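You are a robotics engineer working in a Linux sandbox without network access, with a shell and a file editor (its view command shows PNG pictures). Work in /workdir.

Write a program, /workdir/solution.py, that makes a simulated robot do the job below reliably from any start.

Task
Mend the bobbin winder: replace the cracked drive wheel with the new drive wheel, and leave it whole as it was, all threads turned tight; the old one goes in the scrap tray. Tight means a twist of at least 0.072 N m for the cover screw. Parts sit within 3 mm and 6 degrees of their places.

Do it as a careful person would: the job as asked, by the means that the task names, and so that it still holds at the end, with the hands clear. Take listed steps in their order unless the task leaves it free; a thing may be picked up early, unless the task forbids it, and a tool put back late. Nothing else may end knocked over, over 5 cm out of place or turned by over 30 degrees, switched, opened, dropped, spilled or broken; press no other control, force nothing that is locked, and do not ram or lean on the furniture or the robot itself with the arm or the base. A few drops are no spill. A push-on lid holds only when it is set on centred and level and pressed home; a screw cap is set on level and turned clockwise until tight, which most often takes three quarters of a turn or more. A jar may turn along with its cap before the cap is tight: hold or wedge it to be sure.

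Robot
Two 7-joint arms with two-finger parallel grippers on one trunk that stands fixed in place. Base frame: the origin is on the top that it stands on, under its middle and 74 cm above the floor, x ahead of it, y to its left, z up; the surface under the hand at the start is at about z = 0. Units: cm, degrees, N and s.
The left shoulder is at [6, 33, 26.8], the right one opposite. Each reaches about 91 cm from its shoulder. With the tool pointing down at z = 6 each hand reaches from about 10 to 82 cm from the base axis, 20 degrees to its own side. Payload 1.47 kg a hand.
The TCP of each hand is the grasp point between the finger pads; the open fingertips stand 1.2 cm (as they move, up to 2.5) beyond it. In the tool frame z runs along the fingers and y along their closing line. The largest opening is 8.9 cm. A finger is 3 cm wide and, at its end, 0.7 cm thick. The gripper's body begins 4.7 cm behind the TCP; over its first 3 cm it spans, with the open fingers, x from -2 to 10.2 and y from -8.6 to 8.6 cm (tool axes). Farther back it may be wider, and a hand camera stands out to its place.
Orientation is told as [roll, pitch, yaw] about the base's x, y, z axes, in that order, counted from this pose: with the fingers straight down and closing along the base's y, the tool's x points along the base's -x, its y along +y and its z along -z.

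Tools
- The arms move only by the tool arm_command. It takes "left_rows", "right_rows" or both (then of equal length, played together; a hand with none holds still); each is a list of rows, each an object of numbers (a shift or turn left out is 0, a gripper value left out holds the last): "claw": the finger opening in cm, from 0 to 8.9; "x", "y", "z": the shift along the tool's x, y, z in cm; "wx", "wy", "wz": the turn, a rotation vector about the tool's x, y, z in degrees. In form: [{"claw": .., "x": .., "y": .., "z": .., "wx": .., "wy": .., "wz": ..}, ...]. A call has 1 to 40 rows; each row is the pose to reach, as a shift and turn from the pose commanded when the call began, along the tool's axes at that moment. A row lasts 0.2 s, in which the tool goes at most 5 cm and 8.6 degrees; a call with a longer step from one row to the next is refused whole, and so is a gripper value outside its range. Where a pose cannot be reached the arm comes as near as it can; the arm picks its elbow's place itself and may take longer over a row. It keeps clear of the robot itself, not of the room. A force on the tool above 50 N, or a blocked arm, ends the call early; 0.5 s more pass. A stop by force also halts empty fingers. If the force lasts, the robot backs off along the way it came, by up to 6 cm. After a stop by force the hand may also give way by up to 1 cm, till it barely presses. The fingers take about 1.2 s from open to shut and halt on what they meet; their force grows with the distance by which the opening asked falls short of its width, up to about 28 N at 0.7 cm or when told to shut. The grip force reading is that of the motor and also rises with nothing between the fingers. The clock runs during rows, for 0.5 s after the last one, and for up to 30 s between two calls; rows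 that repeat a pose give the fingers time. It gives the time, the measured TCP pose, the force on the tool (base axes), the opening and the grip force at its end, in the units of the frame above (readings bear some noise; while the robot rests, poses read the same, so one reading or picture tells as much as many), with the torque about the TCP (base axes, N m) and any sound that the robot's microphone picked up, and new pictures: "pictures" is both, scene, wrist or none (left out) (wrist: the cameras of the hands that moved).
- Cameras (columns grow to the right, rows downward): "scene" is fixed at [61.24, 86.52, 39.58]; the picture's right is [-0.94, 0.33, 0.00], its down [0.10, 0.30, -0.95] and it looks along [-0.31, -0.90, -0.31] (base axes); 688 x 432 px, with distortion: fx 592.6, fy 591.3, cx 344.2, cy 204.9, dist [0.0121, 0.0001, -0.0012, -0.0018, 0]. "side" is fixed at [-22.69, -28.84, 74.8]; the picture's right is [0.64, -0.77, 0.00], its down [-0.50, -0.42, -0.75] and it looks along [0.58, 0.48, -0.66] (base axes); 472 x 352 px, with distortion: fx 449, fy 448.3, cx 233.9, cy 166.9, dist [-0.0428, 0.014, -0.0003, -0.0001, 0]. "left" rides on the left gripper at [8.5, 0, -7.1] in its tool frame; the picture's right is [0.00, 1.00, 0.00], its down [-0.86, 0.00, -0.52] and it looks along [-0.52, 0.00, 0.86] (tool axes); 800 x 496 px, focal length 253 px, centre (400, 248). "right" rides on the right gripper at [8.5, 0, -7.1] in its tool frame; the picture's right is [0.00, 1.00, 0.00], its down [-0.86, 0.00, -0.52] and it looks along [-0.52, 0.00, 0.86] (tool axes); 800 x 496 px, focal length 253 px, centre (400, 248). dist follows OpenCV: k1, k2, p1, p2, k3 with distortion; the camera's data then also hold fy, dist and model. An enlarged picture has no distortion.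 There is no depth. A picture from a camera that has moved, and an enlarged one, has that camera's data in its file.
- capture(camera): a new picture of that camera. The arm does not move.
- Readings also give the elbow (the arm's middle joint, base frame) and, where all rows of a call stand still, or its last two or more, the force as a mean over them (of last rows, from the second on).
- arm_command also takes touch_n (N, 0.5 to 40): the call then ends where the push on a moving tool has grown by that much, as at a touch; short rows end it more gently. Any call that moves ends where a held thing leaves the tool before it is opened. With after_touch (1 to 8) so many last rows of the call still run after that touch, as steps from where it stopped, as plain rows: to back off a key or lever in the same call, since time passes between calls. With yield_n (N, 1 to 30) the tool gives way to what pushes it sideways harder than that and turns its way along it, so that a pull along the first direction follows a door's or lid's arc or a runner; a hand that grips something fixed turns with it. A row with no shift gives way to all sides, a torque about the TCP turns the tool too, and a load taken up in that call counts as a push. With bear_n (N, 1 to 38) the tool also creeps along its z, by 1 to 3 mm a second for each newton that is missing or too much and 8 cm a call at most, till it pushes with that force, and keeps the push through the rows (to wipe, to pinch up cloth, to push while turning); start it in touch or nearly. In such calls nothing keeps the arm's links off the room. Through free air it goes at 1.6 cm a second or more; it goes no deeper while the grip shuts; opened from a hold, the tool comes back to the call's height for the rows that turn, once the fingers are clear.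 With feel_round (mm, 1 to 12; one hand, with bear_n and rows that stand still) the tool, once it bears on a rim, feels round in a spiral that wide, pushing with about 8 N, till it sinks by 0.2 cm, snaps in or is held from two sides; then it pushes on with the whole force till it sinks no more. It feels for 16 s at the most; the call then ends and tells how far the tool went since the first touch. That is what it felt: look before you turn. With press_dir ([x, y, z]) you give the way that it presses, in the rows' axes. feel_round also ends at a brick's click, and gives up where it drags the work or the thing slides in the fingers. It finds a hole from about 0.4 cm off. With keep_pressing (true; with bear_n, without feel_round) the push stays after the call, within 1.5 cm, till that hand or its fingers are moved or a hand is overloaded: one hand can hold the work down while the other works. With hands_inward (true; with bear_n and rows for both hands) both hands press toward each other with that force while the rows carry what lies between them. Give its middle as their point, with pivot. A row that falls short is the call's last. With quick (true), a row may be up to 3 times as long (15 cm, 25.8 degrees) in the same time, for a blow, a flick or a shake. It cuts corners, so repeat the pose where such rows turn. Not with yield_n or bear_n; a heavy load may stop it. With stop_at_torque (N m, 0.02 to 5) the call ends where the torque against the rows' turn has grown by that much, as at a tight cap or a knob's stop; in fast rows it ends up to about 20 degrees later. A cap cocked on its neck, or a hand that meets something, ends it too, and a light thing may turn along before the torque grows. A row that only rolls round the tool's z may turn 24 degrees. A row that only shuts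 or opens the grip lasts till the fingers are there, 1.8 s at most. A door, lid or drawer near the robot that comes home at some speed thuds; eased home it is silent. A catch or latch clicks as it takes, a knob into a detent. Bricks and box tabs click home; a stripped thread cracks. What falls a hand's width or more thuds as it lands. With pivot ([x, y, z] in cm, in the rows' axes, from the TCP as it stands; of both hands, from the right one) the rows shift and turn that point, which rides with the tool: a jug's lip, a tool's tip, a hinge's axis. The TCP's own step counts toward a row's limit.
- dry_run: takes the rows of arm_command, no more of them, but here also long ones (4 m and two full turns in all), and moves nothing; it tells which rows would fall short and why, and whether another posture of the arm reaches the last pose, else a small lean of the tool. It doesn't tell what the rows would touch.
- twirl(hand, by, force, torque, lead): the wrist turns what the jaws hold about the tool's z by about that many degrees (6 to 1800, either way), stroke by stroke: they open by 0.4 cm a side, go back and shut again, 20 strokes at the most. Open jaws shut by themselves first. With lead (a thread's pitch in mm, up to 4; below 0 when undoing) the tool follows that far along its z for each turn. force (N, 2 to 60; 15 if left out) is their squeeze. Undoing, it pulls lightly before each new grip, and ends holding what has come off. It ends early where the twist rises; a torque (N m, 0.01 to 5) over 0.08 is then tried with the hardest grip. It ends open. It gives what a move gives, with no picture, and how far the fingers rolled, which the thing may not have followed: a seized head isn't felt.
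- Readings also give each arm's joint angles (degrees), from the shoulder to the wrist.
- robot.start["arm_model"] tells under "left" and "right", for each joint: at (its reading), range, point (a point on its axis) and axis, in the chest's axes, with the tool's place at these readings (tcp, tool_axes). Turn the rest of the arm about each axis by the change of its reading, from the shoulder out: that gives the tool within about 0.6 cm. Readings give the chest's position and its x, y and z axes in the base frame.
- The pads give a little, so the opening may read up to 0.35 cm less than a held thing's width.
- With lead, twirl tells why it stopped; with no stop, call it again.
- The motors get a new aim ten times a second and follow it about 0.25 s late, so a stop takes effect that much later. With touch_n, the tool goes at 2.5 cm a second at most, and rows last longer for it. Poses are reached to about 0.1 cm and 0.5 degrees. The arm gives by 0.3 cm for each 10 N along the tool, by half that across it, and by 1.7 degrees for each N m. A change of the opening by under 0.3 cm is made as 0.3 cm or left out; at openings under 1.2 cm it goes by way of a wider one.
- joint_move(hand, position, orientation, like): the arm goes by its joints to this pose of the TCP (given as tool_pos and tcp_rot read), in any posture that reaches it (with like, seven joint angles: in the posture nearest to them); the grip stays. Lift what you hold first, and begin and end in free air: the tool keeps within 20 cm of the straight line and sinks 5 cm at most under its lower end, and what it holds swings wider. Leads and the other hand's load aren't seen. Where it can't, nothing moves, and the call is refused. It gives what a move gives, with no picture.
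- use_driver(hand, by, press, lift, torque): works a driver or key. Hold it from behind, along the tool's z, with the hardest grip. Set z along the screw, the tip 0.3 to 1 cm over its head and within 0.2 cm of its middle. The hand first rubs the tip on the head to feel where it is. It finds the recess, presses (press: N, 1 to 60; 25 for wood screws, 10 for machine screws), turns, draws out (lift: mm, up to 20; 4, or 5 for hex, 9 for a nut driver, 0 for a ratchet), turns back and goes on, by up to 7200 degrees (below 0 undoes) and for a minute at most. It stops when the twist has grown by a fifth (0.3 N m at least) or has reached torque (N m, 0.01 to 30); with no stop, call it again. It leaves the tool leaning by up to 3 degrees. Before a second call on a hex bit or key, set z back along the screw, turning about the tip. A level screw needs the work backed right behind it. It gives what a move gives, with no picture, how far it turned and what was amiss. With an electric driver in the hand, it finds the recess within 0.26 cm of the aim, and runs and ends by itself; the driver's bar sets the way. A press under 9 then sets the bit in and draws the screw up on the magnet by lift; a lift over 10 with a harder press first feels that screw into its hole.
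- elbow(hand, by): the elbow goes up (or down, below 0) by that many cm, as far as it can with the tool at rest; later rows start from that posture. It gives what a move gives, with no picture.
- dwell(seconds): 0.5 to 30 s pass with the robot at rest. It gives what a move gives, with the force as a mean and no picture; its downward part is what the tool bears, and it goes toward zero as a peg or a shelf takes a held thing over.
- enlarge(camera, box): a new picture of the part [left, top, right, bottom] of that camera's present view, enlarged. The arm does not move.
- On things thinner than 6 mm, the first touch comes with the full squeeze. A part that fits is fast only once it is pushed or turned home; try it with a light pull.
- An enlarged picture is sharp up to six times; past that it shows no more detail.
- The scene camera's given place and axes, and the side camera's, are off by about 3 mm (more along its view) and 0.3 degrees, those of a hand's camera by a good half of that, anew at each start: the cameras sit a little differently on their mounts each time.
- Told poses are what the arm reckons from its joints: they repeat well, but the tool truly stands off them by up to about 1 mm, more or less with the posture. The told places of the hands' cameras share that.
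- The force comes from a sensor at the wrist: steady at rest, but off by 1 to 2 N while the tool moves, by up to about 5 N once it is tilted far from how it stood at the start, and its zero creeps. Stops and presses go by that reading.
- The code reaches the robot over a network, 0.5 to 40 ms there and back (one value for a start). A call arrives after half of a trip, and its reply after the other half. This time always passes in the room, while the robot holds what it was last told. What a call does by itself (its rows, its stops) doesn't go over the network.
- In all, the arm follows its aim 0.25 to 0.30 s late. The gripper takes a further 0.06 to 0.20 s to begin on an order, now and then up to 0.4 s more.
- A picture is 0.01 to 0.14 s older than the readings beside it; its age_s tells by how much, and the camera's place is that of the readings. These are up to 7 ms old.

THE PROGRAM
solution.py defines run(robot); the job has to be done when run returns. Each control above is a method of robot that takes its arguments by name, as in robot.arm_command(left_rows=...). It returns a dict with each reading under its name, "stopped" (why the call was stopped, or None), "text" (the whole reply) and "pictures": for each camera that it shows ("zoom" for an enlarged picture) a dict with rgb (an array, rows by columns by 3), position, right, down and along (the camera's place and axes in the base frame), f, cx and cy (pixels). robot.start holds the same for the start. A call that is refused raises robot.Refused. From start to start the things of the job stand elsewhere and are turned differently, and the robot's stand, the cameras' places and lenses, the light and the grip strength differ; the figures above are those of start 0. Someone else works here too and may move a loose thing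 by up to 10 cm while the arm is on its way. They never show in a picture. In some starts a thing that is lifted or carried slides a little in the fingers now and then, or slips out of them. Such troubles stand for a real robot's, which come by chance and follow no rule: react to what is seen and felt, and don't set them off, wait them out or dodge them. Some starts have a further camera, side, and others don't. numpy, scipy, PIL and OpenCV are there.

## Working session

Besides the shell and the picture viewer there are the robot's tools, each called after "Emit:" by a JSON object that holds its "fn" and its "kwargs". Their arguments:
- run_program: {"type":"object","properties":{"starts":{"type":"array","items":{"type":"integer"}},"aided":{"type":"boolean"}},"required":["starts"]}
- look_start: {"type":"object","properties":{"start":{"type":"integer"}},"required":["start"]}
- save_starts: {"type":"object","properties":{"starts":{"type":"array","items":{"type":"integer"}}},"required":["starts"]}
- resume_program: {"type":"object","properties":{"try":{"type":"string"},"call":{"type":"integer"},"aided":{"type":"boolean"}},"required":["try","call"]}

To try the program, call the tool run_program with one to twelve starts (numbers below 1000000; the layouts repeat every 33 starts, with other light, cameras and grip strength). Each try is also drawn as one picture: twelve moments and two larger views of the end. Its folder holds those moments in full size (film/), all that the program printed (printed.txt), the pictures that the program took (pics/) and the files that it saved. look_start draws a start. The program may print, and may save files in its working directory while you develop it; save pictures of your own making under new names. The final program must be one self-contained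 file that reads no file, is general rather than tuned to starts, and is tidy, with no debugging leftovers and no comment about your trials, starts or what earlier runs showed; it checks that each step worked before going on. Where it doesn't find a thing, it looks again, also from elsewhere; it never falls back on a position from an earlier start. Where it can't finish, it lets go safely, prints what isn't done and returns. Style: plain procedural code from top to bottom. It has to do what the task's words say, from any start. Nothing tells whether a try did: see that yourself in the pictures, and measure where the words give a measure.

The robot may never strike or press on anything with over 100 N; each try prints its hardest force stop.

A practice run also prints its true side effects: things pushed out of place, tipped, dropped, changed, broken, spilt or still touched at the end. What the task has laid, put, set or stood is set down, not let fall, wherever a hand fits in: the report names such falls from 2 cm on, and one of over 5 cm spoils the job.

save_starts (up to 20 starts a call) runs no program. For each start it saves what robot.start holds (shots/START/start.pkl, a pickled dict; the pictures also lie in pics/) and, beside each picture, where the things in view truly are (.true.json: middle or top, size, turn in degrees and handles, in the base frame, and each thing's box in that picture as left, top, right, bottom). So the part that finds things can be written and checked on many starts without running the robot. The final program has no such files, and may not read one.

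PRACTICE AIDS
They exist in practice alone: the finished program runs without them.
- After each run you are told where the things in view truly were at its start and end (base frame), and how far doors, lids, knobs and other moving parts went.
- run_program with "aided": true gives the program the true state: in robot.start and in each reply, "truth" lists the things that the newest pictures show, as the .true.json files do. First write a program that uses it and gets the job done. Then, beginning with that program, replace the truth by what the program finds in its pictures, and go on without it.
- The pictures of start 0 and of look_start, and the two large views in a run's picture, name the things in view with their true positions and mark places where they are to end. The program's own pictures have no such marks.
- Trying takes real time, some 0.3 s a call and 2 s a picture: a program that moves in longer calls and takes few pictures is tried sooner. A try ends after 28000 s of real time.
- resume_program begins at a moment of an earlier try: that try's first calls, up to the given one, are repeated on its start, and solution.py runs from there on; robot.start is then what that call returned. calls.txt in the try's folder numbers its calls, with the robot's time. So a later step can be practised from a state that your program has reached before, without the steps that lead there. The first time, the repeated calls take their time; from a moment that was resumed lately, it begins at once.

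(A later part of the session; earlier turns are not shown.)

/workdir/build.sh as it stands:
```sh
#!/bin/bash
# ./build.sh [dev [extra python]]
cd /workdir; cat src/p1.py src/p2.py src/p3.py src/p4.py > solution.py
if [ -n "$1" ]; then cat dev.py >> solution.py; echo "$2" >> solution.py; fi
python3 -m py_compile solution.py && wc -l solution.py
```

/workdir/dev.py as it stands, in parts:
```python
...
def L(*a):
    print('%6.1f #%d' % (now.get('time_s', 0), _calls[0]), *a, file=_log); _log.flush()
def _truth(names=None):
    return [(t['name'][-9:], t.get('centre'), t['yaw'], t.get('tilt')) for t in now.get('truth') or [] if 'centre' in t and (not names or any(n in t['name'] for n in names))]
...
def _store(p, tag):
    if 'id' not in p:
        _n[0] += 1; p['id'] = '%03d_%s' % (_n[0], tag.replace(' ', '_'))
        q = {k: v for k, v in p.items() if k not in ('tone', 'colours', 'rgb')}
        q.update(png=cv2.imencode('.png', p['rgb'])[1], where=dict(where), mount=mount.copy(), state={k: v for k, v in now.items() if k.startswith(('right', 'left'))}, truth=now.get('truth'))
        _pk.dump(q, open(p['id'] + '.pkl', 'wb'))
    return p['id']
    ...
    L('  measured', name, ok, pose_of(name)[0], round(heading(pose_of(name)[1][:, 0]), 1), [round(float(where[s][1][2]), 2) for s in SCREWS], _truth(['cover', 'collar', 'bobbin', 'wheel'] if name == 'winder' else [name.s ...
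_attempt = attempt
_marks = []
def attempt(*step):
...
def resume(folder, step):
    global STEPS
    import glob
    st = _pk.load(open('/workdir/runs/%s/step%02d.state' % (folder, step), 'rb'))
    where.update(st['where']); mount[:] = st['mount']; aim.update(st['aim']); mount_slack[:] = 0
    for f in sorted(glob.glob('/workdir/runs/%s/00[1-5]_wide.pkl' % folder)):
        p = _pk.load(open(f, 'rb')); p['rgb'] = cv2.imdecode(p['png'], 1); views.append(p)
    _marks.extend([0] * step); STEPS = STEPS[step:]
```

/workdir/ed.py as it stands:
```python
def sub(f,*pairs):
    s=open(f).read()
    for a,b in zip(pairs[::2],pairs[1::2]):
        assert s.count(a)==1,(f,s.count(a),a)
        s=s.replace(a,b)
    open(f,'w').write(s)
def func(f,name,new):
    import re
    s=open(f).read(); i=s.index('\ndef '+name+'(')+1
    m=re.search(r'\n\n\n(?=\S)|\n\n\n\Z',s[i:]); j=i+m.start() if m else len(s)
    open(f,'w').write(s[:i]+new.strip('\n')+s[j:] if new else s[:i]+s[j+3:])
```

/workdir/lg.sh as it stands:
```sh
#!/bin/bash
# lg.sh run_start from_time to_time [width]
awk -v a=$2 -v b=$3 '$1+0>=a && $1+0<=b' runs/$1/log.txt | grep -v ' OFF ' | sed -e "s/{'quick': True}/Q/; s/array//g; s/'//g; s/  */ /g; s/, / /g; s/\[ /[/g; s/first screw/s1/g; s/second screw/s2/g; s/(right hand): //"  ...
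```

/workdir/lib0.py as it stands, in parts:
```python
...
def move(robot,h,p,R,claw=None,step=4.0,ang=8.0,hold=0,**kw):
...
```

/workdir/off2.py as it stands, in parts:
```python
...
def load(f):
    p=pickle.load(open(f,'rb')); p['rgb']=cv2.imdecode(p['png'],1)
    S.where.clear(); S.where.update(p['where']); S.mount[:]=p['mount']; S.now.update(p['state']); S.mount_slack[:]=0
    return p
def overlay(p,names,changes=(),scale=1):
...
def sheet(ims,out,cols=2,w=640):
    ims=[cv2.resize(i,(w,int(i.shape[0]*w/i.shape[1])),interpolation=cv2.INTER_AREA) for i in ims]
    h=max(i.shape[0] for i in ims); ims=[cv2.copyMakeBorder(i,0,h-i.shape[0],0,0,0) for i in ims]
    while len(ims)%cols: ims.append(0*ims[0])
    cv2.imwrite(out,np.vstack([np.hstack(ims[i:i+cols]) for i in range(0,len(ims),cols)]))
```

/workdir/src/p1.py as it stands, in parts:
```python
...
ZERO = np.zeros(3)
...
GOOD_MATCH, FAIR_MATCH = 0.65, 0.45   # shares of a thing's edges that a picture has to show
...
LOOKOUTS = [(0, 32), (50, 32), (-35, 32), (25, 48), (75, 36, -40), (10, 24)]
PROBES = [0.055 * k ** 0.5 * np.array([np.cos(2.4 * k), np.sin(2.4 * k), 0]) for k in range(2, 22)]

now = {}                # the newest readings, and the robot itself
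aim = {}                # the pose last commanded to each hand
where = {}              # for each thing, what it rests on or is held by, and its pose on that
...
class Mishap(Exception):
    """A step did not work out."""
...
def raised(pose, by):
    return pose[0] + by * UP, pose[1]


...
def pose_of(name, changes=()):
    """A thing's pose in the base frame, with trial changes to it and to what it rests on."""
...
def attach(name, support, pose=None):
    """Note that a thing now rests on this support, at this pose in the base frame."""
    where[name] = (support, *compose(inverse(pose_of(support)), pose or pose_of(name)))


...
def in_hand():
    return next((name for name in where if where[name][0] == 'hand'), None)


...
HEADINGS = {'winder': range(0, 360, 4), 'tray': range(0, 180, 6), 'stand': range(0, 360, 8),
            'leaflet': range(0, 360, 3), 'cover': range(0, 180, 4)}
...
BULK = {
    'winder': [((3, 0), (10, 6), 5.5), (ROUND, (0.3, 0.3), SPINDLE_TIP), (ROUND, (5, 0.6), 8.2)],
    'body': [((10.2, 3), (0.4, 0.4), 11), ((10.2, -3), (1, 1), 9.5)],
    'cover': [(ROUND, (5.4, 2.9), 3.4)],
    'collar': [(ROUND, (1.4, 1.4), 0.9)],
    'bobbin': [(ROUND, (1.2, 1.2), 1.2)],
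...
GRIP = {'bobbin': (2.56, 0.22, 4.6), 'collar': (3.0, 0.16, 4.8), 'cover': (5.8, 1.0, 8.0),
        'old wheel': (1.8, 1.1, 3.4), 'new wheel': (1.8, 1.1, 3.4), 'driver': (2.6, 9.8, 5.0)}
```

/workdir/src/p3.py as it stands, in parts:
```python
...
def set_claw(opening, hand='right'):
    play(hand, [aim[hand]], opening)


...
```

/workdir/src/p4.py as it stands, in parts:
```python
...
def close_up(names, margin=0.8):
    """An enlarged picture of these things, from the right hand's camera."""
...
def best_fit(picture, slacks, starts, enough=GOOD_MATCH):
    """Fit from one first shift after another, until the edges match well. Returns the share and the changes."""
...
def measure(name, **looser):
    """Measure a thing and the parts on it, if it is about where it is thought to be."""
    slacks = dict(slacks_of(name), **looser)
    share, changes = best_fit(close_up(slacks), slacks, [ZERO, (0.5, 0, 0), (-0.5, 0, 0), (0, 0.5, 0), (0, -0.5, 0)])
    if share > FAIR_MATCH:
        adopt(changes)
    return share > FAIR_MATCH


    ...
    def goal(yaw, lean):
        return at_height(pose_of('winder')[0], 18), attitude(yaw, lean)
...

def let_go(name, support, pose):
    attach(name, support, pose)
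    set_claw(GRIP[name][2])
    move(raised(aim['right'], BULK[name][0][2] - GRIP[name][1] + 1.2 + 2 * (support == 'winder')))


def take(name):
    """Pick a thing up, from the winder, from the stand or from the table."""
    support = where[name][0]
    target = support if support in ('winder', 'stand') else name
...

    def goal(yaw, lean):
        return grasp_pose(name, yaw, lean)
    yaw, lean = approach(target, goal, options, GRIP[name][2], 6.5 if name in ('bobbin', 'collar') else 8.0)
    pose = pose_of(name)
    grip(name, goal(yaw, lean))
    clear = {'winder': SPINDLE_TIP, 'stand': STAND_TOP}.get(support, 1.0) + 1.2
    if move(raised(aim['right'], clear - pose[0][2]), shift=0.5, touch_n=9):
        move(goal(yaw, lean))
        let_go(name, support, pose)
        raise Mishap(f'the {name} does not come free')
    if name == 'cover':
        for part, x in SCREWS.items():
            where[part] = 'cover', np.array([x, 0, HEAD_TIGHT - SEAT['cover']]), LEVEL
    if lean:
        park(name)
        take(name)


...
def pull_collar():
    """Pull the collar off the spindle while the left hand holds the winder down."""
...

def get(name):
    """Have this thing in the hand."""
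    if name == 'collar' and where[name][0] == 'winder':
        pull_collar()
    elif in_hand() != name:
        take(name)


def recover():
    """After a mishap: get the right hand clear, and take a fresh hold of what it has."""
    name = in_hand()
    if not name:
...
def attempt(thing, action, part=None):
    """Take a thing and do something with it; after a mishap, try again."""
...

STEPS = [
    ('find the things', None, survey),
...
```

```bash
cd /workdir && python3 - <<'E'
from ed import *
func('src/p4.py','let_go','''
def let_go(name, support, pose):
    """Open the fingers, draw them off, and look whether the thing has stayed where it was put."""
    attach(name, support, pose)
    set_claw(GRIP[name][2])
    move(raised(aim['right'], BULK[name][0][2] - GRIP[name][1] + 4))
    if best_fit(close_up([name]), {name: (0.4, 0.4, 0.2, 2, 2, 3 * (name in HEADINGS))}, NUDGES)[0] < FAIR_MATCH:
        raise Mishap(f'the {name} has not stayed where it was put')
''')
sub('src/p4.py',"slacks, [ZERO, (0.5, 0, 0), (-0.5, 0, 0), (0, 0.5, 0), (0, -0.5, 0)])","slacks, NUDGES)",
'''        move(goal(yaw, lean))
        let_go(name, support, pose)
''','''        now['stuck'] = name
        move(goal(yaw, lean))
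        let_go(name, support, pose)
''')
sub('src/p1.py',"PROBES =","NUDGES = [ZERO, (0.5, 0, 0), (-0.5, 0, 0), (0, 0.5, 0), (0, -0.5, 0)]\nPROBES =")
func('src/p4.py','get','''
def get(name):
    """Have this thing in the hand. Where the cover was found to be still fast, undo its screws further first."""
    if now.pop('stuck', None) == 'cover':
        for _, *step in UNSCREWING:
            attempt(*step)
    if name == 'collar' and where[name][0] == 'winder':
        pull_collar()
    elif in_hand() != name:
        take(name)
''')
s=open('src/p4.py').read(); s=s[:s.index('STEPS = [')]+'''def give_up():
    """Put down what the right hand holds, and take the hand clear."""
    for put in (seat, park) if in_hand() == 'driver' else (park, park):
        try:
            if in_hand():
                put(in_hand())
        except Mishap as mishap:
            print(f'Also, {mishap}.')
    if in_hand():
        move(raised(aim['right'], -pose_of(in_hand())[0][2]), shift=0.5, touch_n=4)
        set_claw(GRIP[in_hand()][2])
        attach(in_hand(), 'table')
    move(raised(aim['right'], 8.0), touch_n=10)


UNSCREWING = [
    ('undo the first screw', 'driver', undo, 'first screw'),
    ('undo the second screw', 'driver', undo, 'second screw'),
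    ('stand the screwdriver aside', 'driver', seat),
]
STEPS = [
    ('find the things', None, survey),
    ('measure the winder', None, calibrate),
    ('take the bobbin off', 'bobbin', park),
    ('pull the collar off', 'collar', park),
    *UNSCREWING,
    ('take the cover off', 'cover', park),
    ('lay the cracked wheel in the scrap tray', 'old wheel', scrap),
    ('fit the new wheel', 'new wheel', seat),
    ('put the cover on', 'cover', seat),
    ('tighten the first screw', 'driver', tighten, 'first screw'),
    ('tighten the second screw', 'driver', tighten, 'second screw'),
    ('put the screwdriver back', 'driver', seat),
    ('put the collar on', 'collar', seat),
    ('press the collar home', None, press_collar),
    ('put the bobbin on', 'bobbin', seat),
]


def run(robot):
    now.update(robot.start, robot=robot)
    for k, (_, *step) in enumerate(STEPS):
        try:
            attempt(*step)
        except Mishap as mishap:
            give_up()
            print(f'Stopped: {mishap}. Not done:', '; '.join(later[0] for later in STEPS[k:]) + '.')
            return
    move(raised(aim['right'], 8.0))
    print('The bobbin winder is mended.')
'''
open('src/p4.py','w').write(s)
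sub('dev.py','_attempt = attempt\n','''_stp = screws_to_posts
def screws_to_posts():
    tips, ways, q = _stp(); L('  POSTS', *ways, q, [t[3] for t in _truth(['cover screw'])]); return tips, ways, q
_bs = best_shift
def best_shift(picture, name, *a):
    _store(picture, name); return _bs(picture, name, *a)
_attempt = attempt
''',"    where.update(st['where']);","    where.update({k.replace('pins', 'body'): v for k, v in st['where'].items()});")
E
./build.sh dev "STOP_AT=0"
```

```text
1480 solution.py
```

Emit:
{"fn": "run_program", "kwargs": {"starts": [2,8,50,5], "aided": true}}

```text
start 2: the program ran to its end; ended at 526 s after 480 calls; force stops 0; side effects: none; picture: runs/028_start2/film.png
truly, at the start (base frame, cm): bobbin winder middle [14.2, -17.8, 5.5], turned -50.0 degrees; new drive wheel middle [24.4, -4.5, 1.1], turned -119.0 degrees; wheel cover middle [12.2, -15.5, 6.9], turned -50.0 degrees; bobbin middle [12.2, -15.5, 10.0], turned -50.0 degrees; cover screw middle [9.4, -12.2, 8.0], turned -50.0 degrees; cover screw middle [15.1, -18.9, 8.0], turned -50.0 degrees; bobbin collar middle [12.2, -15.5, 9.0], turned -50.0 degrees; scrap top [16.5, 3.5, 0.4], turned -30.0 degrees; cross screwdriver middle [49.2, -31.6, 7.8], turned -45.0 degrees; leaflet middle [49.7, 3.1, 13.3], turned -35.0 degrees; scrap tray middle [16.5, 3.5, 1.1], turned -30.0 degrees
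truly, at the end (base frame, cm): bobbin winder middle [13.9, -19.4, 5.5], turned -53.0 degrees; new drive wheel middle [24.4, -4.5, 1.1], turned -119.0 degrees; wheel cover middle [12.1, -17.2, 7.3], turned -60.0 degrees; bobbin middle [31.3, -14.5, 0.6], turned -69.0 degrees; cover screw middle [6.6, -10.1, 0.4], turned -55.0 degrees; cover screw middle [14.3, -21.2, 8.2], turned 1.0 degrees; bobbin collar middle [32.3, -27.6, 0.5], turned -17.0 degrees; scrap top [16.5, 3.5, 0.4], turned -30.0 degrees; cross screwdriver middle [49.1, -31.9, 7.8], turned 77.0 degrees; leaflet middle [49.7, 3.1, 13.3], turned -35.0 degrees
Trying again: the second screw has not come out.
  t 251.2 step 5
Trying again: the second screw has not come out.
  t 331.3 step 5
Trying again: the second screw has not come out.
  t 413.4 step 5
Trying again: cannot get a good look at the winder.
  t 444.1 step 5
Trying again: cannot get a good look at the winder.
  t 470.5 step 5
Stopped: cannot get a good look at the winder. Not done: undo the second screw; stand the screwdriver aside; take the cover off; lay the cracked wheel in the scrap tray; fit the new wheel; put the cover on; tighten the first screw; tighten the second screw; put the screwdriver back; put the collar on; press the collar home; put the bobbin on.
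t 525.9 cpu 55

start 8: the program ran to its end; ended at 768 s after 592 calls; force stops 0; side effects: none; picture: runs/028_start8/film.png
truly, at the start (base frame, cm): bobbin winder middle [34.6, -17.0, 5.5], turned -3.0 degrees; new drive wheel middle [38.2, -45.8, 1.1], turned 40.0 degrees; wheel cover middle [31.6, -16.8, 6.9], turned -3.0 degrees; bobbin middle [31.6, -16.8, 10.0], turned -3.0 degrees; cover screw middle [27.2, -16.6, 8.0], turned -3.0 degrees; cover screw middle [36.0, -17.0, 8.0], turned -3.0 degrees; bobbin collar middle [31.6, -16.8, 9.0], turned -3.0 degrees; scrap top [16.9, -3.8, 0.4], turned -58.0 degrees; cross screwdriver middle [51.2, -29.6, 7.8], turned -42.0 degrees; leaflet middle [47.0, 11.9, 13.3], turned -39.0 degrees; scrap tray middle [16.9, -3.8, 1.1], turned -58.0 degrees
truly, at the end (base frame, cm): bobbin winder middle [34.6, -17.0, 5.5], turned -3.0 degrees; new drive wheel middle [31.6, -16.9, 6.9], turned 83.0 degrees; wheel cover middle [31.6, -16.9, 6.9], turned -3.0 degrees; bobbin middle [31.6, -16.9, 10.0], turned -5.0 degrees; cover screw middle [27.2, -16.7, 8.0], turned 124.0 degrees; cover screw middle [36.0, -17.1, 8.0], turned 97.0 degrees; bobbin collar middle [31.6, -16.9, 9.0], turned 57.0 degrees; cracked drive wheel middle [16.9, -3.7, 1.5], turned 36.0 degrees; scrap top [17.0, -3.7, 0.4], turned -58.0 degrees; cross screwdriver middle [51.0, -29.8, 7.8], turned 41.0 degrees; scrap tray middle [17.0, -3.7, 1.1], turned -58.0 degrees; leaflet middle [47.0, 11.9, 13.3], turned -39.0 degrees
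Trying again: the driver does not go into its place.
  t 293.0 step 6
Trying again: the collar does not go into its place.
  t 702.9 step 14
The bobbin winder is mended.
t 767.7 cpu 22

start 50: the program ran to its end; ended at 792 s after 613 calls; force stops 0; side effects: none; picture: runs/028_start50/film.png
truly, at the start (base frame, cm): bobbin winder middle [15.1, -19.0, 5.5], turned -25.0 degrees; new drive wheel middle [35.4, -14.0, 1.1], turned -37.0 degrees; wheel cover middle [12.4, -17.7, 6.9], turned -25.0 degrees; bobbin middle [12.4, -17.7, 10.0], turned -25.0 degrees; cover screw middle [8.4, -15.9, 8.0], turned -25.0 degrees; bobbin collar middle [12.4, -17.7, 9.0], turned -25.0 degrees; scrap top [21.1, 5.4, 0.4], turned 44.0 degrees; leaflet middle [48.8, 3.6, 13.3], turned -55.0 degrees; cross screwdriver middle [46.7, -30.5, 7.8], turned -51.0 degrees; scrap tray middle [21.1, 5.4, 1.1], turned 44.0 degrees
truly, at the end (base frame, cm): bobbin winder middle [15.1, -19.0, 5.5], turned -25.0 degrees; new drive wheel middle [12.4, -17.8, 6.9], turned -96.0 degrees; wheel cover middle [12.4, -17.8, 6.9], turned -26.0 degrees; bobbin middle [12.4, -17.7, 10.0], turned -30.0 degrees; cover screw middle [8.4, -15.9, 8.0], turned 86.0 degrees; cover screw middle [16.4, -19.6, 8.0], turned 73.0 degrees; bobbin collar middle [12.4, -17.7, 9.0], turned -132.0 degrees; cracked drive wheel middle [21.0, 5.5, 1.5], turned -76.0 degrees; scrap top [21.1, 5.4, 0.4], turned 44.0 degrees; scrap tray middle [21.1, 5.4, 1.1], turned 44.0 degrees; cross screwdriver middle [46.9, -30.5, 7.8], turned -123.0 degrees; leaflet middle [48.8, 3.6, 13.3], turned -55.0 degrees
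Trying again: the new wheel does not go into its place.
  t 386.0 step 9
The bobbin winder is mended.
t 792.2 cpu 24

start 5: the program ran to its end; ended at 1069 s after 790 calls; force stops 0; side effects: none; picture: runs/028_start5/film.png
truly, at the start (base frame, cm): bobbin winder middle [29.6, -14.6, 5.5], turned -23.0 degrees; new drive wheel middle [12.5, -40.7, 1.1], turned 105.0 degrees; wheel cover middle [26.9, -13.5, 6.9], turned -23.0 degrees; bobbin middle [26.9, -13.5, 10.0], turned -23.0 degrees; cover screw middle [30.9, -15.2, 8.0], turned -23.0 degrees; bobbin collar middle [26.9, -13.5, 9.0], turned -23.0 degrees; scrap top [18.8, 5.2, 0.4], turned -63.0 degrees; leaflet middle [51.2, -0.8, 13.3], turned -58.0 degrees; cross screwdriver middle [44.9, -35.2, 7.8], turned -52.0 degrees; scrap tray middle [18.8, 5.2, 1.1], turned -63.0 degrees
truly, at the end (base frame, cm): bobbin winder middle [29.5, -14.8, 5.5], turned -22.0 degrees; new drive wheel middle [26.7, -13.6, 6.9], turned -174.0 degrees; wheel cover middle [26.7, -13.6, 6.9], turned -23.0 degrees; bobbin middle [26.8, -13.6, 10.0], turned -29.0 degrees; cover screw middle [22.7, -12.0, 8.0], turned -26.0 degrees; cover screw middle [30.8, -15.3, 8.0], turned -111.0 degrees; bobbin collar middle [26.7, -13.6, 9.0], turned 5.0 degrees; cracked drive wheel middle [18.8, 5.3, 1.5], turned 37.0 degrees; scrap top [18.8, 5.3, 0.4], turned -63.0 degrees; cross screwdriver middle [44.8, -35.2, 7.8], turned 55.0 degrees; leaflet middle [51.2, -0.8, 13.3], turned -58.0 degrees; scrap tray middle [18.8, 5.3, 1.1], turned -63.0 degrees
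Trying again: the cover does not come free.
  t 288.9 step 7
Trying again: the second screw has not gone tight.
  t 891.7 step 15
Trying again: the collar does not go into its place.
  t 994.7 step 17
The bobbin winder is mended.
t 1069.4 cpu 45
```

```bash
cd /workdir && grep STEP runs/028_start2/log.txt; ./lg.sh 028_start2 100 256 170
```

```text
   0.0 #0 STEP None survey ()
  12.9 #11 STEP None calibrate ()
  25.9 #25 STEP bobbin park ()
  46.2 #44 STEP collar park ()
  90.5 #84 STEP driver undo ('first screw',)
 177.3 #129 STEP driver undo ('second screw',)
 101.2 #94 r 10 {touch_n: 9} [49.32 -31.57 17.5] [0.2 -1.1 -138.1] F [0.0 0.3 -0.7] T -0.01 w 2.6 el 56 J7 -35 (held ([49.19 -31.69 5.18])) 
 104.5 #97 r 13 Q [15.12 -18.93 24.51] [0.3 -0.2 -119.9] F [0.3 0.4 -0.5] T 0.01 w 2.6 el 42 J7 10 (held ([15.15 -18.93 12.19])) 
 105.5 #98 elbow [-5.1 -55.7 42.5]
 105.5 #99 fit 014_winder [0. 0. 0.] {winder: 0.9 body: 1.0 old wheel: 0.0 cover: 0.75 s1: 0.83 s2: 0.82 all: 0.83} (winder ([-0.  0.  -0.01 -0.  -0.  -0.22])) (cover ([0
 105.5 #99 measured winder True [12.23 -15.53 -0.02] -49.8 [8.76 8.82] [(in winder [14.2 -17.8 5.5] -50.0 0) (ive wheel [24.4 -4.5 1.1] -119.0 0) (eel cover [12.2 -15.6 6
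 106.7 #100 elbow [-5.1 -55.7 42.5]
 106.7 #101 fit 015_driver [0. 0. 0.] {driver: 0.93 all: 0.93} (driver ([-0.06 -0.01 -0.05 0.1  -0.16 0. ]))
 107.6 #103 r 1 Q [15.05 -18.86 22.24] [0.2 -0.2 -119.9] F [-0.1 0.3 -0.4] T 0.0 w 2.6 el 42 J7 2 (held ([15.02 -18.9  9.97])) 
 108.5 #104 elbow [-5.4 -55.91 41.99]
 110.7 #107 r 8 Q [15.06 -18.86 21.51] [0.4 -0.1 105.1] F [0.1 0.3 -0.2] T -0.01 w 2.6 el 38 J7 102 (held ([15.02 -18.85 9.24])) 
 114.0 #108 r 14 Q [15.17 -18.93 20.8] [0.5 0.1 14.8] F [-0.6 0.0 8.5] T -0.01 w 2.6 el 35 J7 -101 (held ([15.14 -18.88 8.53])) 
 117.4 #109 r 14 Q [15.1 -18.96 21.61] [0.6 0.1 104.9] F [0.2 0.2 -0.7] T -0.01 w 2.6 el 38 J7 100 (held ([15.03 -19.  9.34])) 
 120.7 #110 r 14 Q [15.13 -18.89 20.87] [0.2 -0.1 14.8] F [-0.6 -1.3 7.2] T -0.01 w 2.6 el 36 J7 -102 (held ([15.15 -18.89 8.6 ])) 
 124.1 #111 r 14 Q [15.06 -18.84 21.68] [0.3 0.1 105.0] F [-0.1 0.2 -0.7] T 0.0 w 2.6 el 37 J7 99 (held ([15.05 -18.86 9.41])) 
 127.4 #112 r 14 Q [15.17 -18.88 20.89] [0.3 0.0 15.0] F [-0.5 -1.0 7.5] T -0.02 w 2.6 el 36 J7 -103 (held ([15.17 -18.87 8.62])) 
 130.8 #113 r 14 Q [15.07 -18.92 21.8] [0.0 0.0 104.9] F [0.3 0.3 -0.7] T -0.01 w 2.6 el 37 J7 97 (held ([15.12 -18.91 9.53])) 
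 134.2 #114 r 14 Q [15.17 -18.91 20.94] [0.5 0.0 14.9] F [-0.3 0.1 6.4] T -0.01 w 2.6 el 37 J7 -105 (held ([15.16 -18.85 8.67])) 
 137.5 #115 r 14 Q [15.13 -18.9 21.83] [0.2 0.0 104.7] F [0.4 0.6 -0.5] T 0.0 w 2.6 el 37 J7 96 (held ([15.14 -18.9  9.56])) 
 140.9 #116 r 14 Q [15.15 -18.95 20.98] [0.6 0.0 14.7] F [0.1 0.4 6.2] T -0.01 w 2.6 el 37 J7 -106 (held ([15.13 -18.87 8.71])) 
 144.2 #117 r 14 Q [15.08 -18.91 21.79] [0.3 0.2 104.9] F [0.2 0.4 -0.5] T 0.0 w 2.6 el 36 J7 95 (held ([15.08 -18.95 9.52])) 
 147.6 #118 r 14 Q [15.15 -18.85 21.02] [0.2 0.1 14.8] F [-0.4 -0.7 6.2] T 0.0 w 2.6 el 38 J7 -107 (held ([15.13 -18.86 8.75])) 
 151.0 #119 r 14 Q [15.15 -18.93 21.88] [0.4 0.2 104.9] F [-0.3 -0.1 -0.3] T -0.01 w 2.6 el 36 J7 93 (held ([15.13 -18.98 9.61])) 
 154.4 #120 r 14 Q [15.17 -18.89 21.08] [0.3 0.0 15.0] F [-0.4 -1.1 7.4] T -0.01 w 2.6 el 38 J7 -109 (held ([15.17 -18.88 8.81])) 
 157.8 #121 r 14 Q [15.15 -18.9 21.94] [0.5 0.1 105.2] F [0.3 -0.2 -0.4] T 0.0 w 2.6 el 36 J7 93 (held ([15.1  -18.93 9.67])) 
 161.1 #122 r 14 Q [15.15 -18.87 21.14] [0.2 0.1 14.9] F [0.6 -1.1 6.7] T -0.01 w 2.6 el 38 J7 -108 (held ([15.13 -18.88 8.87])) 
 164.5 #123 r 14 Q [15.11 -18.9 21.96] [0.5 -0.2 105.0] F [0.1 0.2 -0.4] T 0.0 w 2.55 el 36 J7 94 (held ([15.04 -18.87 9.69])) 
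 167.8 #124 r 14 Q [15.1 -18.9 21.16] [0.3 0.0 14.8] F [-0.2 -1.3 6.9] T 0.0 w 2.55 el 38 J7 -108 (held ([15.1  -18.89 8.89])) 
 171.2 #125 r 14 Q [15.07 -18.88 22.01] [0.4 0.2 104.6] F [0.3 0.2 -0.5] T 0.0 w 2.55 el 36 J7 94 (held ([15.05 -18.93 9.74])) 
 174.6 #126 r 14 Q [15.12 -18.95 21.16] [0.5 0.1 15.3] F [-0.4 -0.8 6.4] T 0.01 w 2.52 el 38 J7 -109 (held ([15.09 -18.9  8.89])) 
 175.3 #127 r 1 [15.09 -18.93 21.22] [0.4 0.0 15.4] F [0.4 0.1 -0.4] T 0.0 w 2.52 el 38 J7 -109 (held ([15.08 -18.89 8.95])) 
 177.3 #128 r 7 {touch_n: 6} [15.07 -18.94 24.81] [0.4 0.0 15.3] F [0.3 -0.1 -0.5] T -0.01 w 2.52 el 39 J7 -109 (held ([15.06 -18.9  12.54])) 
 177.3 #129 fit 016_driver [0. 0. 0.] {driver: 0.89 all: 0.89} (driver ([0.02 0.05 -0.08 -0.11 0.15 0. ]))
 177.3 #129 STEP driver undo (s2,)
 179.8 #132 r 9 Q [9.36 -12.15 24.45] [0.3 0.1 -100.0] F [0.4 0.4 -0.5] T -0.01 w 2.52 el 47 J7 -3 (held ([9.43 -12.13 12.27])) 
 179.8 #133 fit 017_winder [0. 0. 0.] {winder: 0.88 body: 0.82 old wheel: 0.0 cover: 0.82 s1: 0.73 s2: 0.83 all: 0.82} (winder ([0.03 -0.02 -0.  -0.  0.  0.05])) (cover (
 179.8 #133 measured winder True [12.26 -15.55 -0.02] -49.8 [9.27 8.79] [(in winder [14.2 -17.8 5.5] -50.0 0) (ive wheel [24.4 -4.5 1.1] -119.0 0) (eel cover [12.2 -15.6 
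 180.9 #134 elbow [0.21 -53.81 47.22]
 180.9 #135 fit 018_driver [0. 0. 0.] {driver: 0.98 all: 0.98} (driver ([0.  0.02 -0.01 -0.18 -0.02 0. ]))
 181.9 #137 r 1 Q [9.38 -12.22 22.15] [0.0 0.0 -99.8] F [0.5 0.1 -0.8] T 0.0 w 2.52 el 47 J7 -3 (held ([9.41 -12.2  9.97])) 
 184.1 #140 r 8 Q [9.41 -12.17 21.41] [0.1 -0.1 124.8] F [-0.1 0.2 -0.4] T 0.0 w 2.52 el 42 J7 104 (held ([9.37 -12.2  9.23])) 
 187.5 #141 r 14 Q [9.44 -12.15 20.7] [0.2 -0.1 34.9] F [-0.1 -0.9 8.2] T -0.02 w 2.52 el 45 J7 -112 (held ([9.4  -12.09 8.52])) 
 190.9 #142 r 14 Q [9.37 -12.14 21.56] [0.0 -0.1 124.9] F [-0.1 0.4 -0.2] T -0.01 w 2.47 el 42 J7 103 (held ([9.35 -12.15 9.38])) 
 194.3 #143 r 14 Q [9.41 -12.12 20.74] [0.2 -0.2 35.1] F [-0.5 0.5 6.6] T -0.02 w 2.47 el 45 J7 -113 (held ([9.39 -12.05 8.56])) 
 197.9 #144 r 14 Q [9.47 -12.18 21.5] [0.3 -0.2 125.0] F [0.7 0.4 -0.2] T 0.0 w 2.44 el 42 J7 102 (held ([9.38 -12.21 9.32])) 
 201.2 #145 r 14 Q [9.4 -12.19 20.8] [0.3 -0.3 35.0] F [-1.1 0.0 6.2] T -0.02 w 2.44 el 45 J7 -114 (held ([9.39 -12.09 8.62])) 
 204.6 #146 r 14 Q [9.48 -12.16 21.66] [0.0 0.1 125.1] F [-0.1 0.1 -0.3] T 0.0 w 2.44 el 41 J7 100 (held ([9.48 -12.21 9.48])) 
 207.9 #147 r 14 Q [9.44 -12.16 20.85] [0.3 -0.1 35.0] F [0.0 -0.4 6.5] T -0.01 w 2.44 el 46 J7 -116 (held ([9.39 -12.09 8.67])) 
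 211.3 #148 r 14 Q [9.4 -12.19 21.71] [0.0 0.1 125.1] F [-0.2 0.4 -0.2] T 0.0 w 2.44 el 41 J7 99 (held ([9.4  -12.24 9.53])) 
 214.7 #149 r 14 Q [9.42 -12.1 20.91] [0.1 -0.1 34.7] F [-0.9 -1.6 7.0] T -0.01 w 2.44 el 46 J7 -117 (held ([9.39 -12.06 8.73])) 
 218.0 #150 r 14 Q [9.5 -12.16 21.77] [-0.1 -0.1 125.2] F [0.2 0.3 -0.3] T 0.0 w 2.39 el 40 J7 97 (held ([9.5  -12.16 9.59])) 
 221.4 #151 r 14 Q [9.38 -12.17 20.93] [0.2 -0.1 34.8] F [0.3 -1.6 7.5] T -0.01 w 2.39 el 46 J7 -118 (held ([9.34 -12.11 8.75])) 
 224.7 #152 r 14 Q [9.41 -12.17 21.74] [-0.1 0.0 125.1] F [0.4 0.2 -0.5] T 0.0 w 2.39 el 40 J7 96 (held ([9.42 -12.19 9.56])) 
 228.1 #153 r 14 Q [9.42 -12.13 20.96] [0.0 0.1 34.8] F [0.1 -1.4 6.9] T -0.01 w 2.39 el 46 J7 -120 (held ([9.37 -12.13 8.78])) 
 231.5 #154 r 14 Q [9.42 -12.16 21.8] [0.1 -0.4 125.1] F [0.4 0.3 -0.4] T 0.01 w 2.39 el 39 J7 95 (held ([9.35 -12.13 9.62])) 
 234.8 #155 r 14 Q [9.43 -12.14 20.99] [0.2 -0.1 34.7] F [-1.3 -0.4 6.1] T 0.0 w 2.39 el 46 J7 -121 (held ([9.39 -12.08 8.81])) 
 238.3 #156 r 14 Q [9.44 -12.15 21.88] [0.3 -0.1 125.0] F [0.1 0.2 -0.2] T 0.0 w 2.39 el 39 J7 94 (held ([9.37 -12.2  9.7 ])) 
 241.6 #157 r 14 Q [9.41 -12.15 21.04] [0.1 -0.3 34.9] F [0.0 -0.5 5.9] T 0.0 w 2.39 el 46 J7 -122 (held ([9.42 -12.09 8.86])) 
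 245.1 #158 r 14 Q [9.5 -12.15 21.88] [0.1 0.1 125.1] F [0.3 0.1 -0.4] T 0.0 w 2.39 el 38 J7 92 (held ([9.49 -12.21 9.7 ])) 
 248.5 #159 r 14 Q [9.44 -12.22 20.68] [-0.1 0.0 35.0] F [0.1 0.5 -0.4] T 0.0 w 2.39 el 47 J7 -123 (held ([9.42 -12.23 8.5 ])) 
 249.2 #160 r 1 [9.46 -12.21 20.79] [-0.1 0.0 34.7] F [0.4 0.4 -0.3] T 0.0 w 2.39 el 47 J7 -123 (held ([9.44 -12.22 8.61])) 
 251.2 #161 r 7 {touch_n: 6} [9.42 -12.21 24.29] [-0.1 0.0 34.7] F [0.3 0.4 -0.6] T 0.0 w 2.39 el 47 J7 -123 (held ([9.4  -12.22 12.11])) 
 251.2 #162 fit 019_driver [0. 0. 0.] {driver: 0.94 all: 0.94} (driver ([0.06 -0.04 -0.1  0.03 0.37 -0. ]))
 251.2 #162 MISHAP <run_path>.Mishap: the s2 has not come out
 251.2 #164 truth [(in winder [14.2 -17.8 5.5] -50.0 0) (ive wheel [24.4 -4.5 1.1] -119.0 0) (eel cover [12.1 -15.6 7.0] -47.0 0) (bobbin [31.3 -14.5 0.6] -69.0 0) (ver s
 253.9 #165 r 2 {touch_n: 10} [9.45 -12.23 29.28] [-0.1 0.0 34.7] F [0.4 0.4 -0.4] T 0.0 w 2.39 el 47 J7 -123 (held ([9.41 -12.3  17.2 ])) 
```

```bash
cd /workdir && grep -E " truth |measured" runs/028_start2/log.txt | awk '$1>170' | sed -e "s/'//g; s/, / /g" | cut -c1-520 | head -5; ls runs/028_start2/pics | tail -32 | tr '\n' ' '; cat > t2.py <<'E'
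from off2 import *
ims=[]
for f in ['017_winder','018_driver','019_driver','020_winder']:
    p=load('runs/028_start2/%s.pkl'%f); ims.append(overlay(p,[]))
sheet(ims,'v/a.png',2,700)
E
python3 t2.py
```

```text
 179.8 #133   measured winder True [ 12.26 -15.55  -0.02] -49.8 [9.27 8.79] [(in winder [14.2 -17.8 5.5] -50.0 0) (ive wheel [24.4 -4.5 1.1] -119.0 0) (eel cover [12.2 -15.6 7.0] -50.0 0) (bobbin [31.3 -14.5 0.6] -69.0 0) (ver screw [9.4 -12.2 8.0] -50.0 0) (ver screw [15.1 -18.9 8.5] 27.0 0) (in collar [32.3 -27.6 0.5] -17.0 0) (ive wheel [12.2 -15.5 6.9] -50.0 0)]
 251.2 #164    truth [(in winder [14.2 -17.8 5.5] -50.0 0) (ive wheel [24.4 -4.5 1.1] -119.0 0) (eel cover [12.1 -15.6 7.0] -47.0 0) (bobbin [31.3 -14.5 0.6] -69.0 0) (ver screw [9.0 -11.9 8.7] -1.0 70) (ver screw [15.1 -18.9 8.5] 27.0 0) (in collar [32.3 -27.6 0.5] -17.0 0) (rewdriver [9.4 -12.3 19.5] 147.0 0) (crap tray [16.5 3.5 1.1] -30.0 0) (leaflet [49.7 3.1 13.3] -35.0 0)]
 256.2 #170   measured winder True [ 12.25 -15.54  -0.02] -48.2 [9.36 8.73] [(in winder [14.2 -17.8 5.5] -50.0 0) (ive wheel [24.4 -4.5 1.1] -119.0 0) (eel cover [12.1 -15.6 7.0] -47.0 0) (bobbin [31.3 -14.5 0.6] -69.0 0) (ver screw [9.0 -11.9 8.7] -1.0 70) (ver screw [15.1 -18.9 8.5] 27.0 0) (in collar [32.3 -27.6 0.5] -17.0 0) (ive wheel [12.2 -15.5 6.9] -50.0 0)]
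 331.3 #206    truth [(in winder [14.2 -17.8 5.5] -50.0 0) (ive wheel [24.4 -4.5 1.1] -119.0 0) (eel cover [12.3 -15.6 7.0] -48.0 0) (bobbin [31.3 -14.5 0.6] -69.0 0) (ver screw [6.7 -10.3 0.4] -55.0 78) (ver screw [15.1 -18.9 8.5] 24.0 0) (in collar [32.3 -27.6 0.5] -17.0 0) (rewdriver [9.3 -12.4 18.8] 11.0 1) (crap tray [16.5 3.5 1.1] -30.0 0) (leaflet [49.7 3.1 13.3] -35.0 0)]
 338.2 #214   measured winder True [ 12.28 -15.54  -0.02] -48.8 [9.3 8.68] [(in winder [14.2 -17.8 5.5] -50.0 0) (ive wheel [24.4 -4.5 1.1] -119.0 0) (eel cover [12.3 -15.6 7.0] -48.0 0) (bobbin [31.3 -14.5 0.6] -69.0 0) (ver screw [6.7 -10.3 0.4] -55.0 78) (ver screw [15.1 -18.9 8.5] 24.0 0) (in collar [32.3 -27.6 0.5] -17.0 0) (ive wheel [12.2 -15.5 6.9] -50.0 0)]
457_right.json 457_right.png 466_zoom.json 466_zoom.png 467_right.json 467_right.png 468_zoom.json 468_zoom.png 472_right.json 472_right.png 481_zoom.json 481_zoom.png 482_right.json 482_right.png 484_zoom.json 484_zoom.png 488_right.json 488_right.png 497_zoom.json 497_zoom.png 498_right.json 498_right.png 499_zoom.json 499_zoom.png 503_right.json 503_right.png 512_zoom.json 512_zoom.png 515_zoom.json 515_zoom.png 521_zoom.json 521_zoom.png 
```

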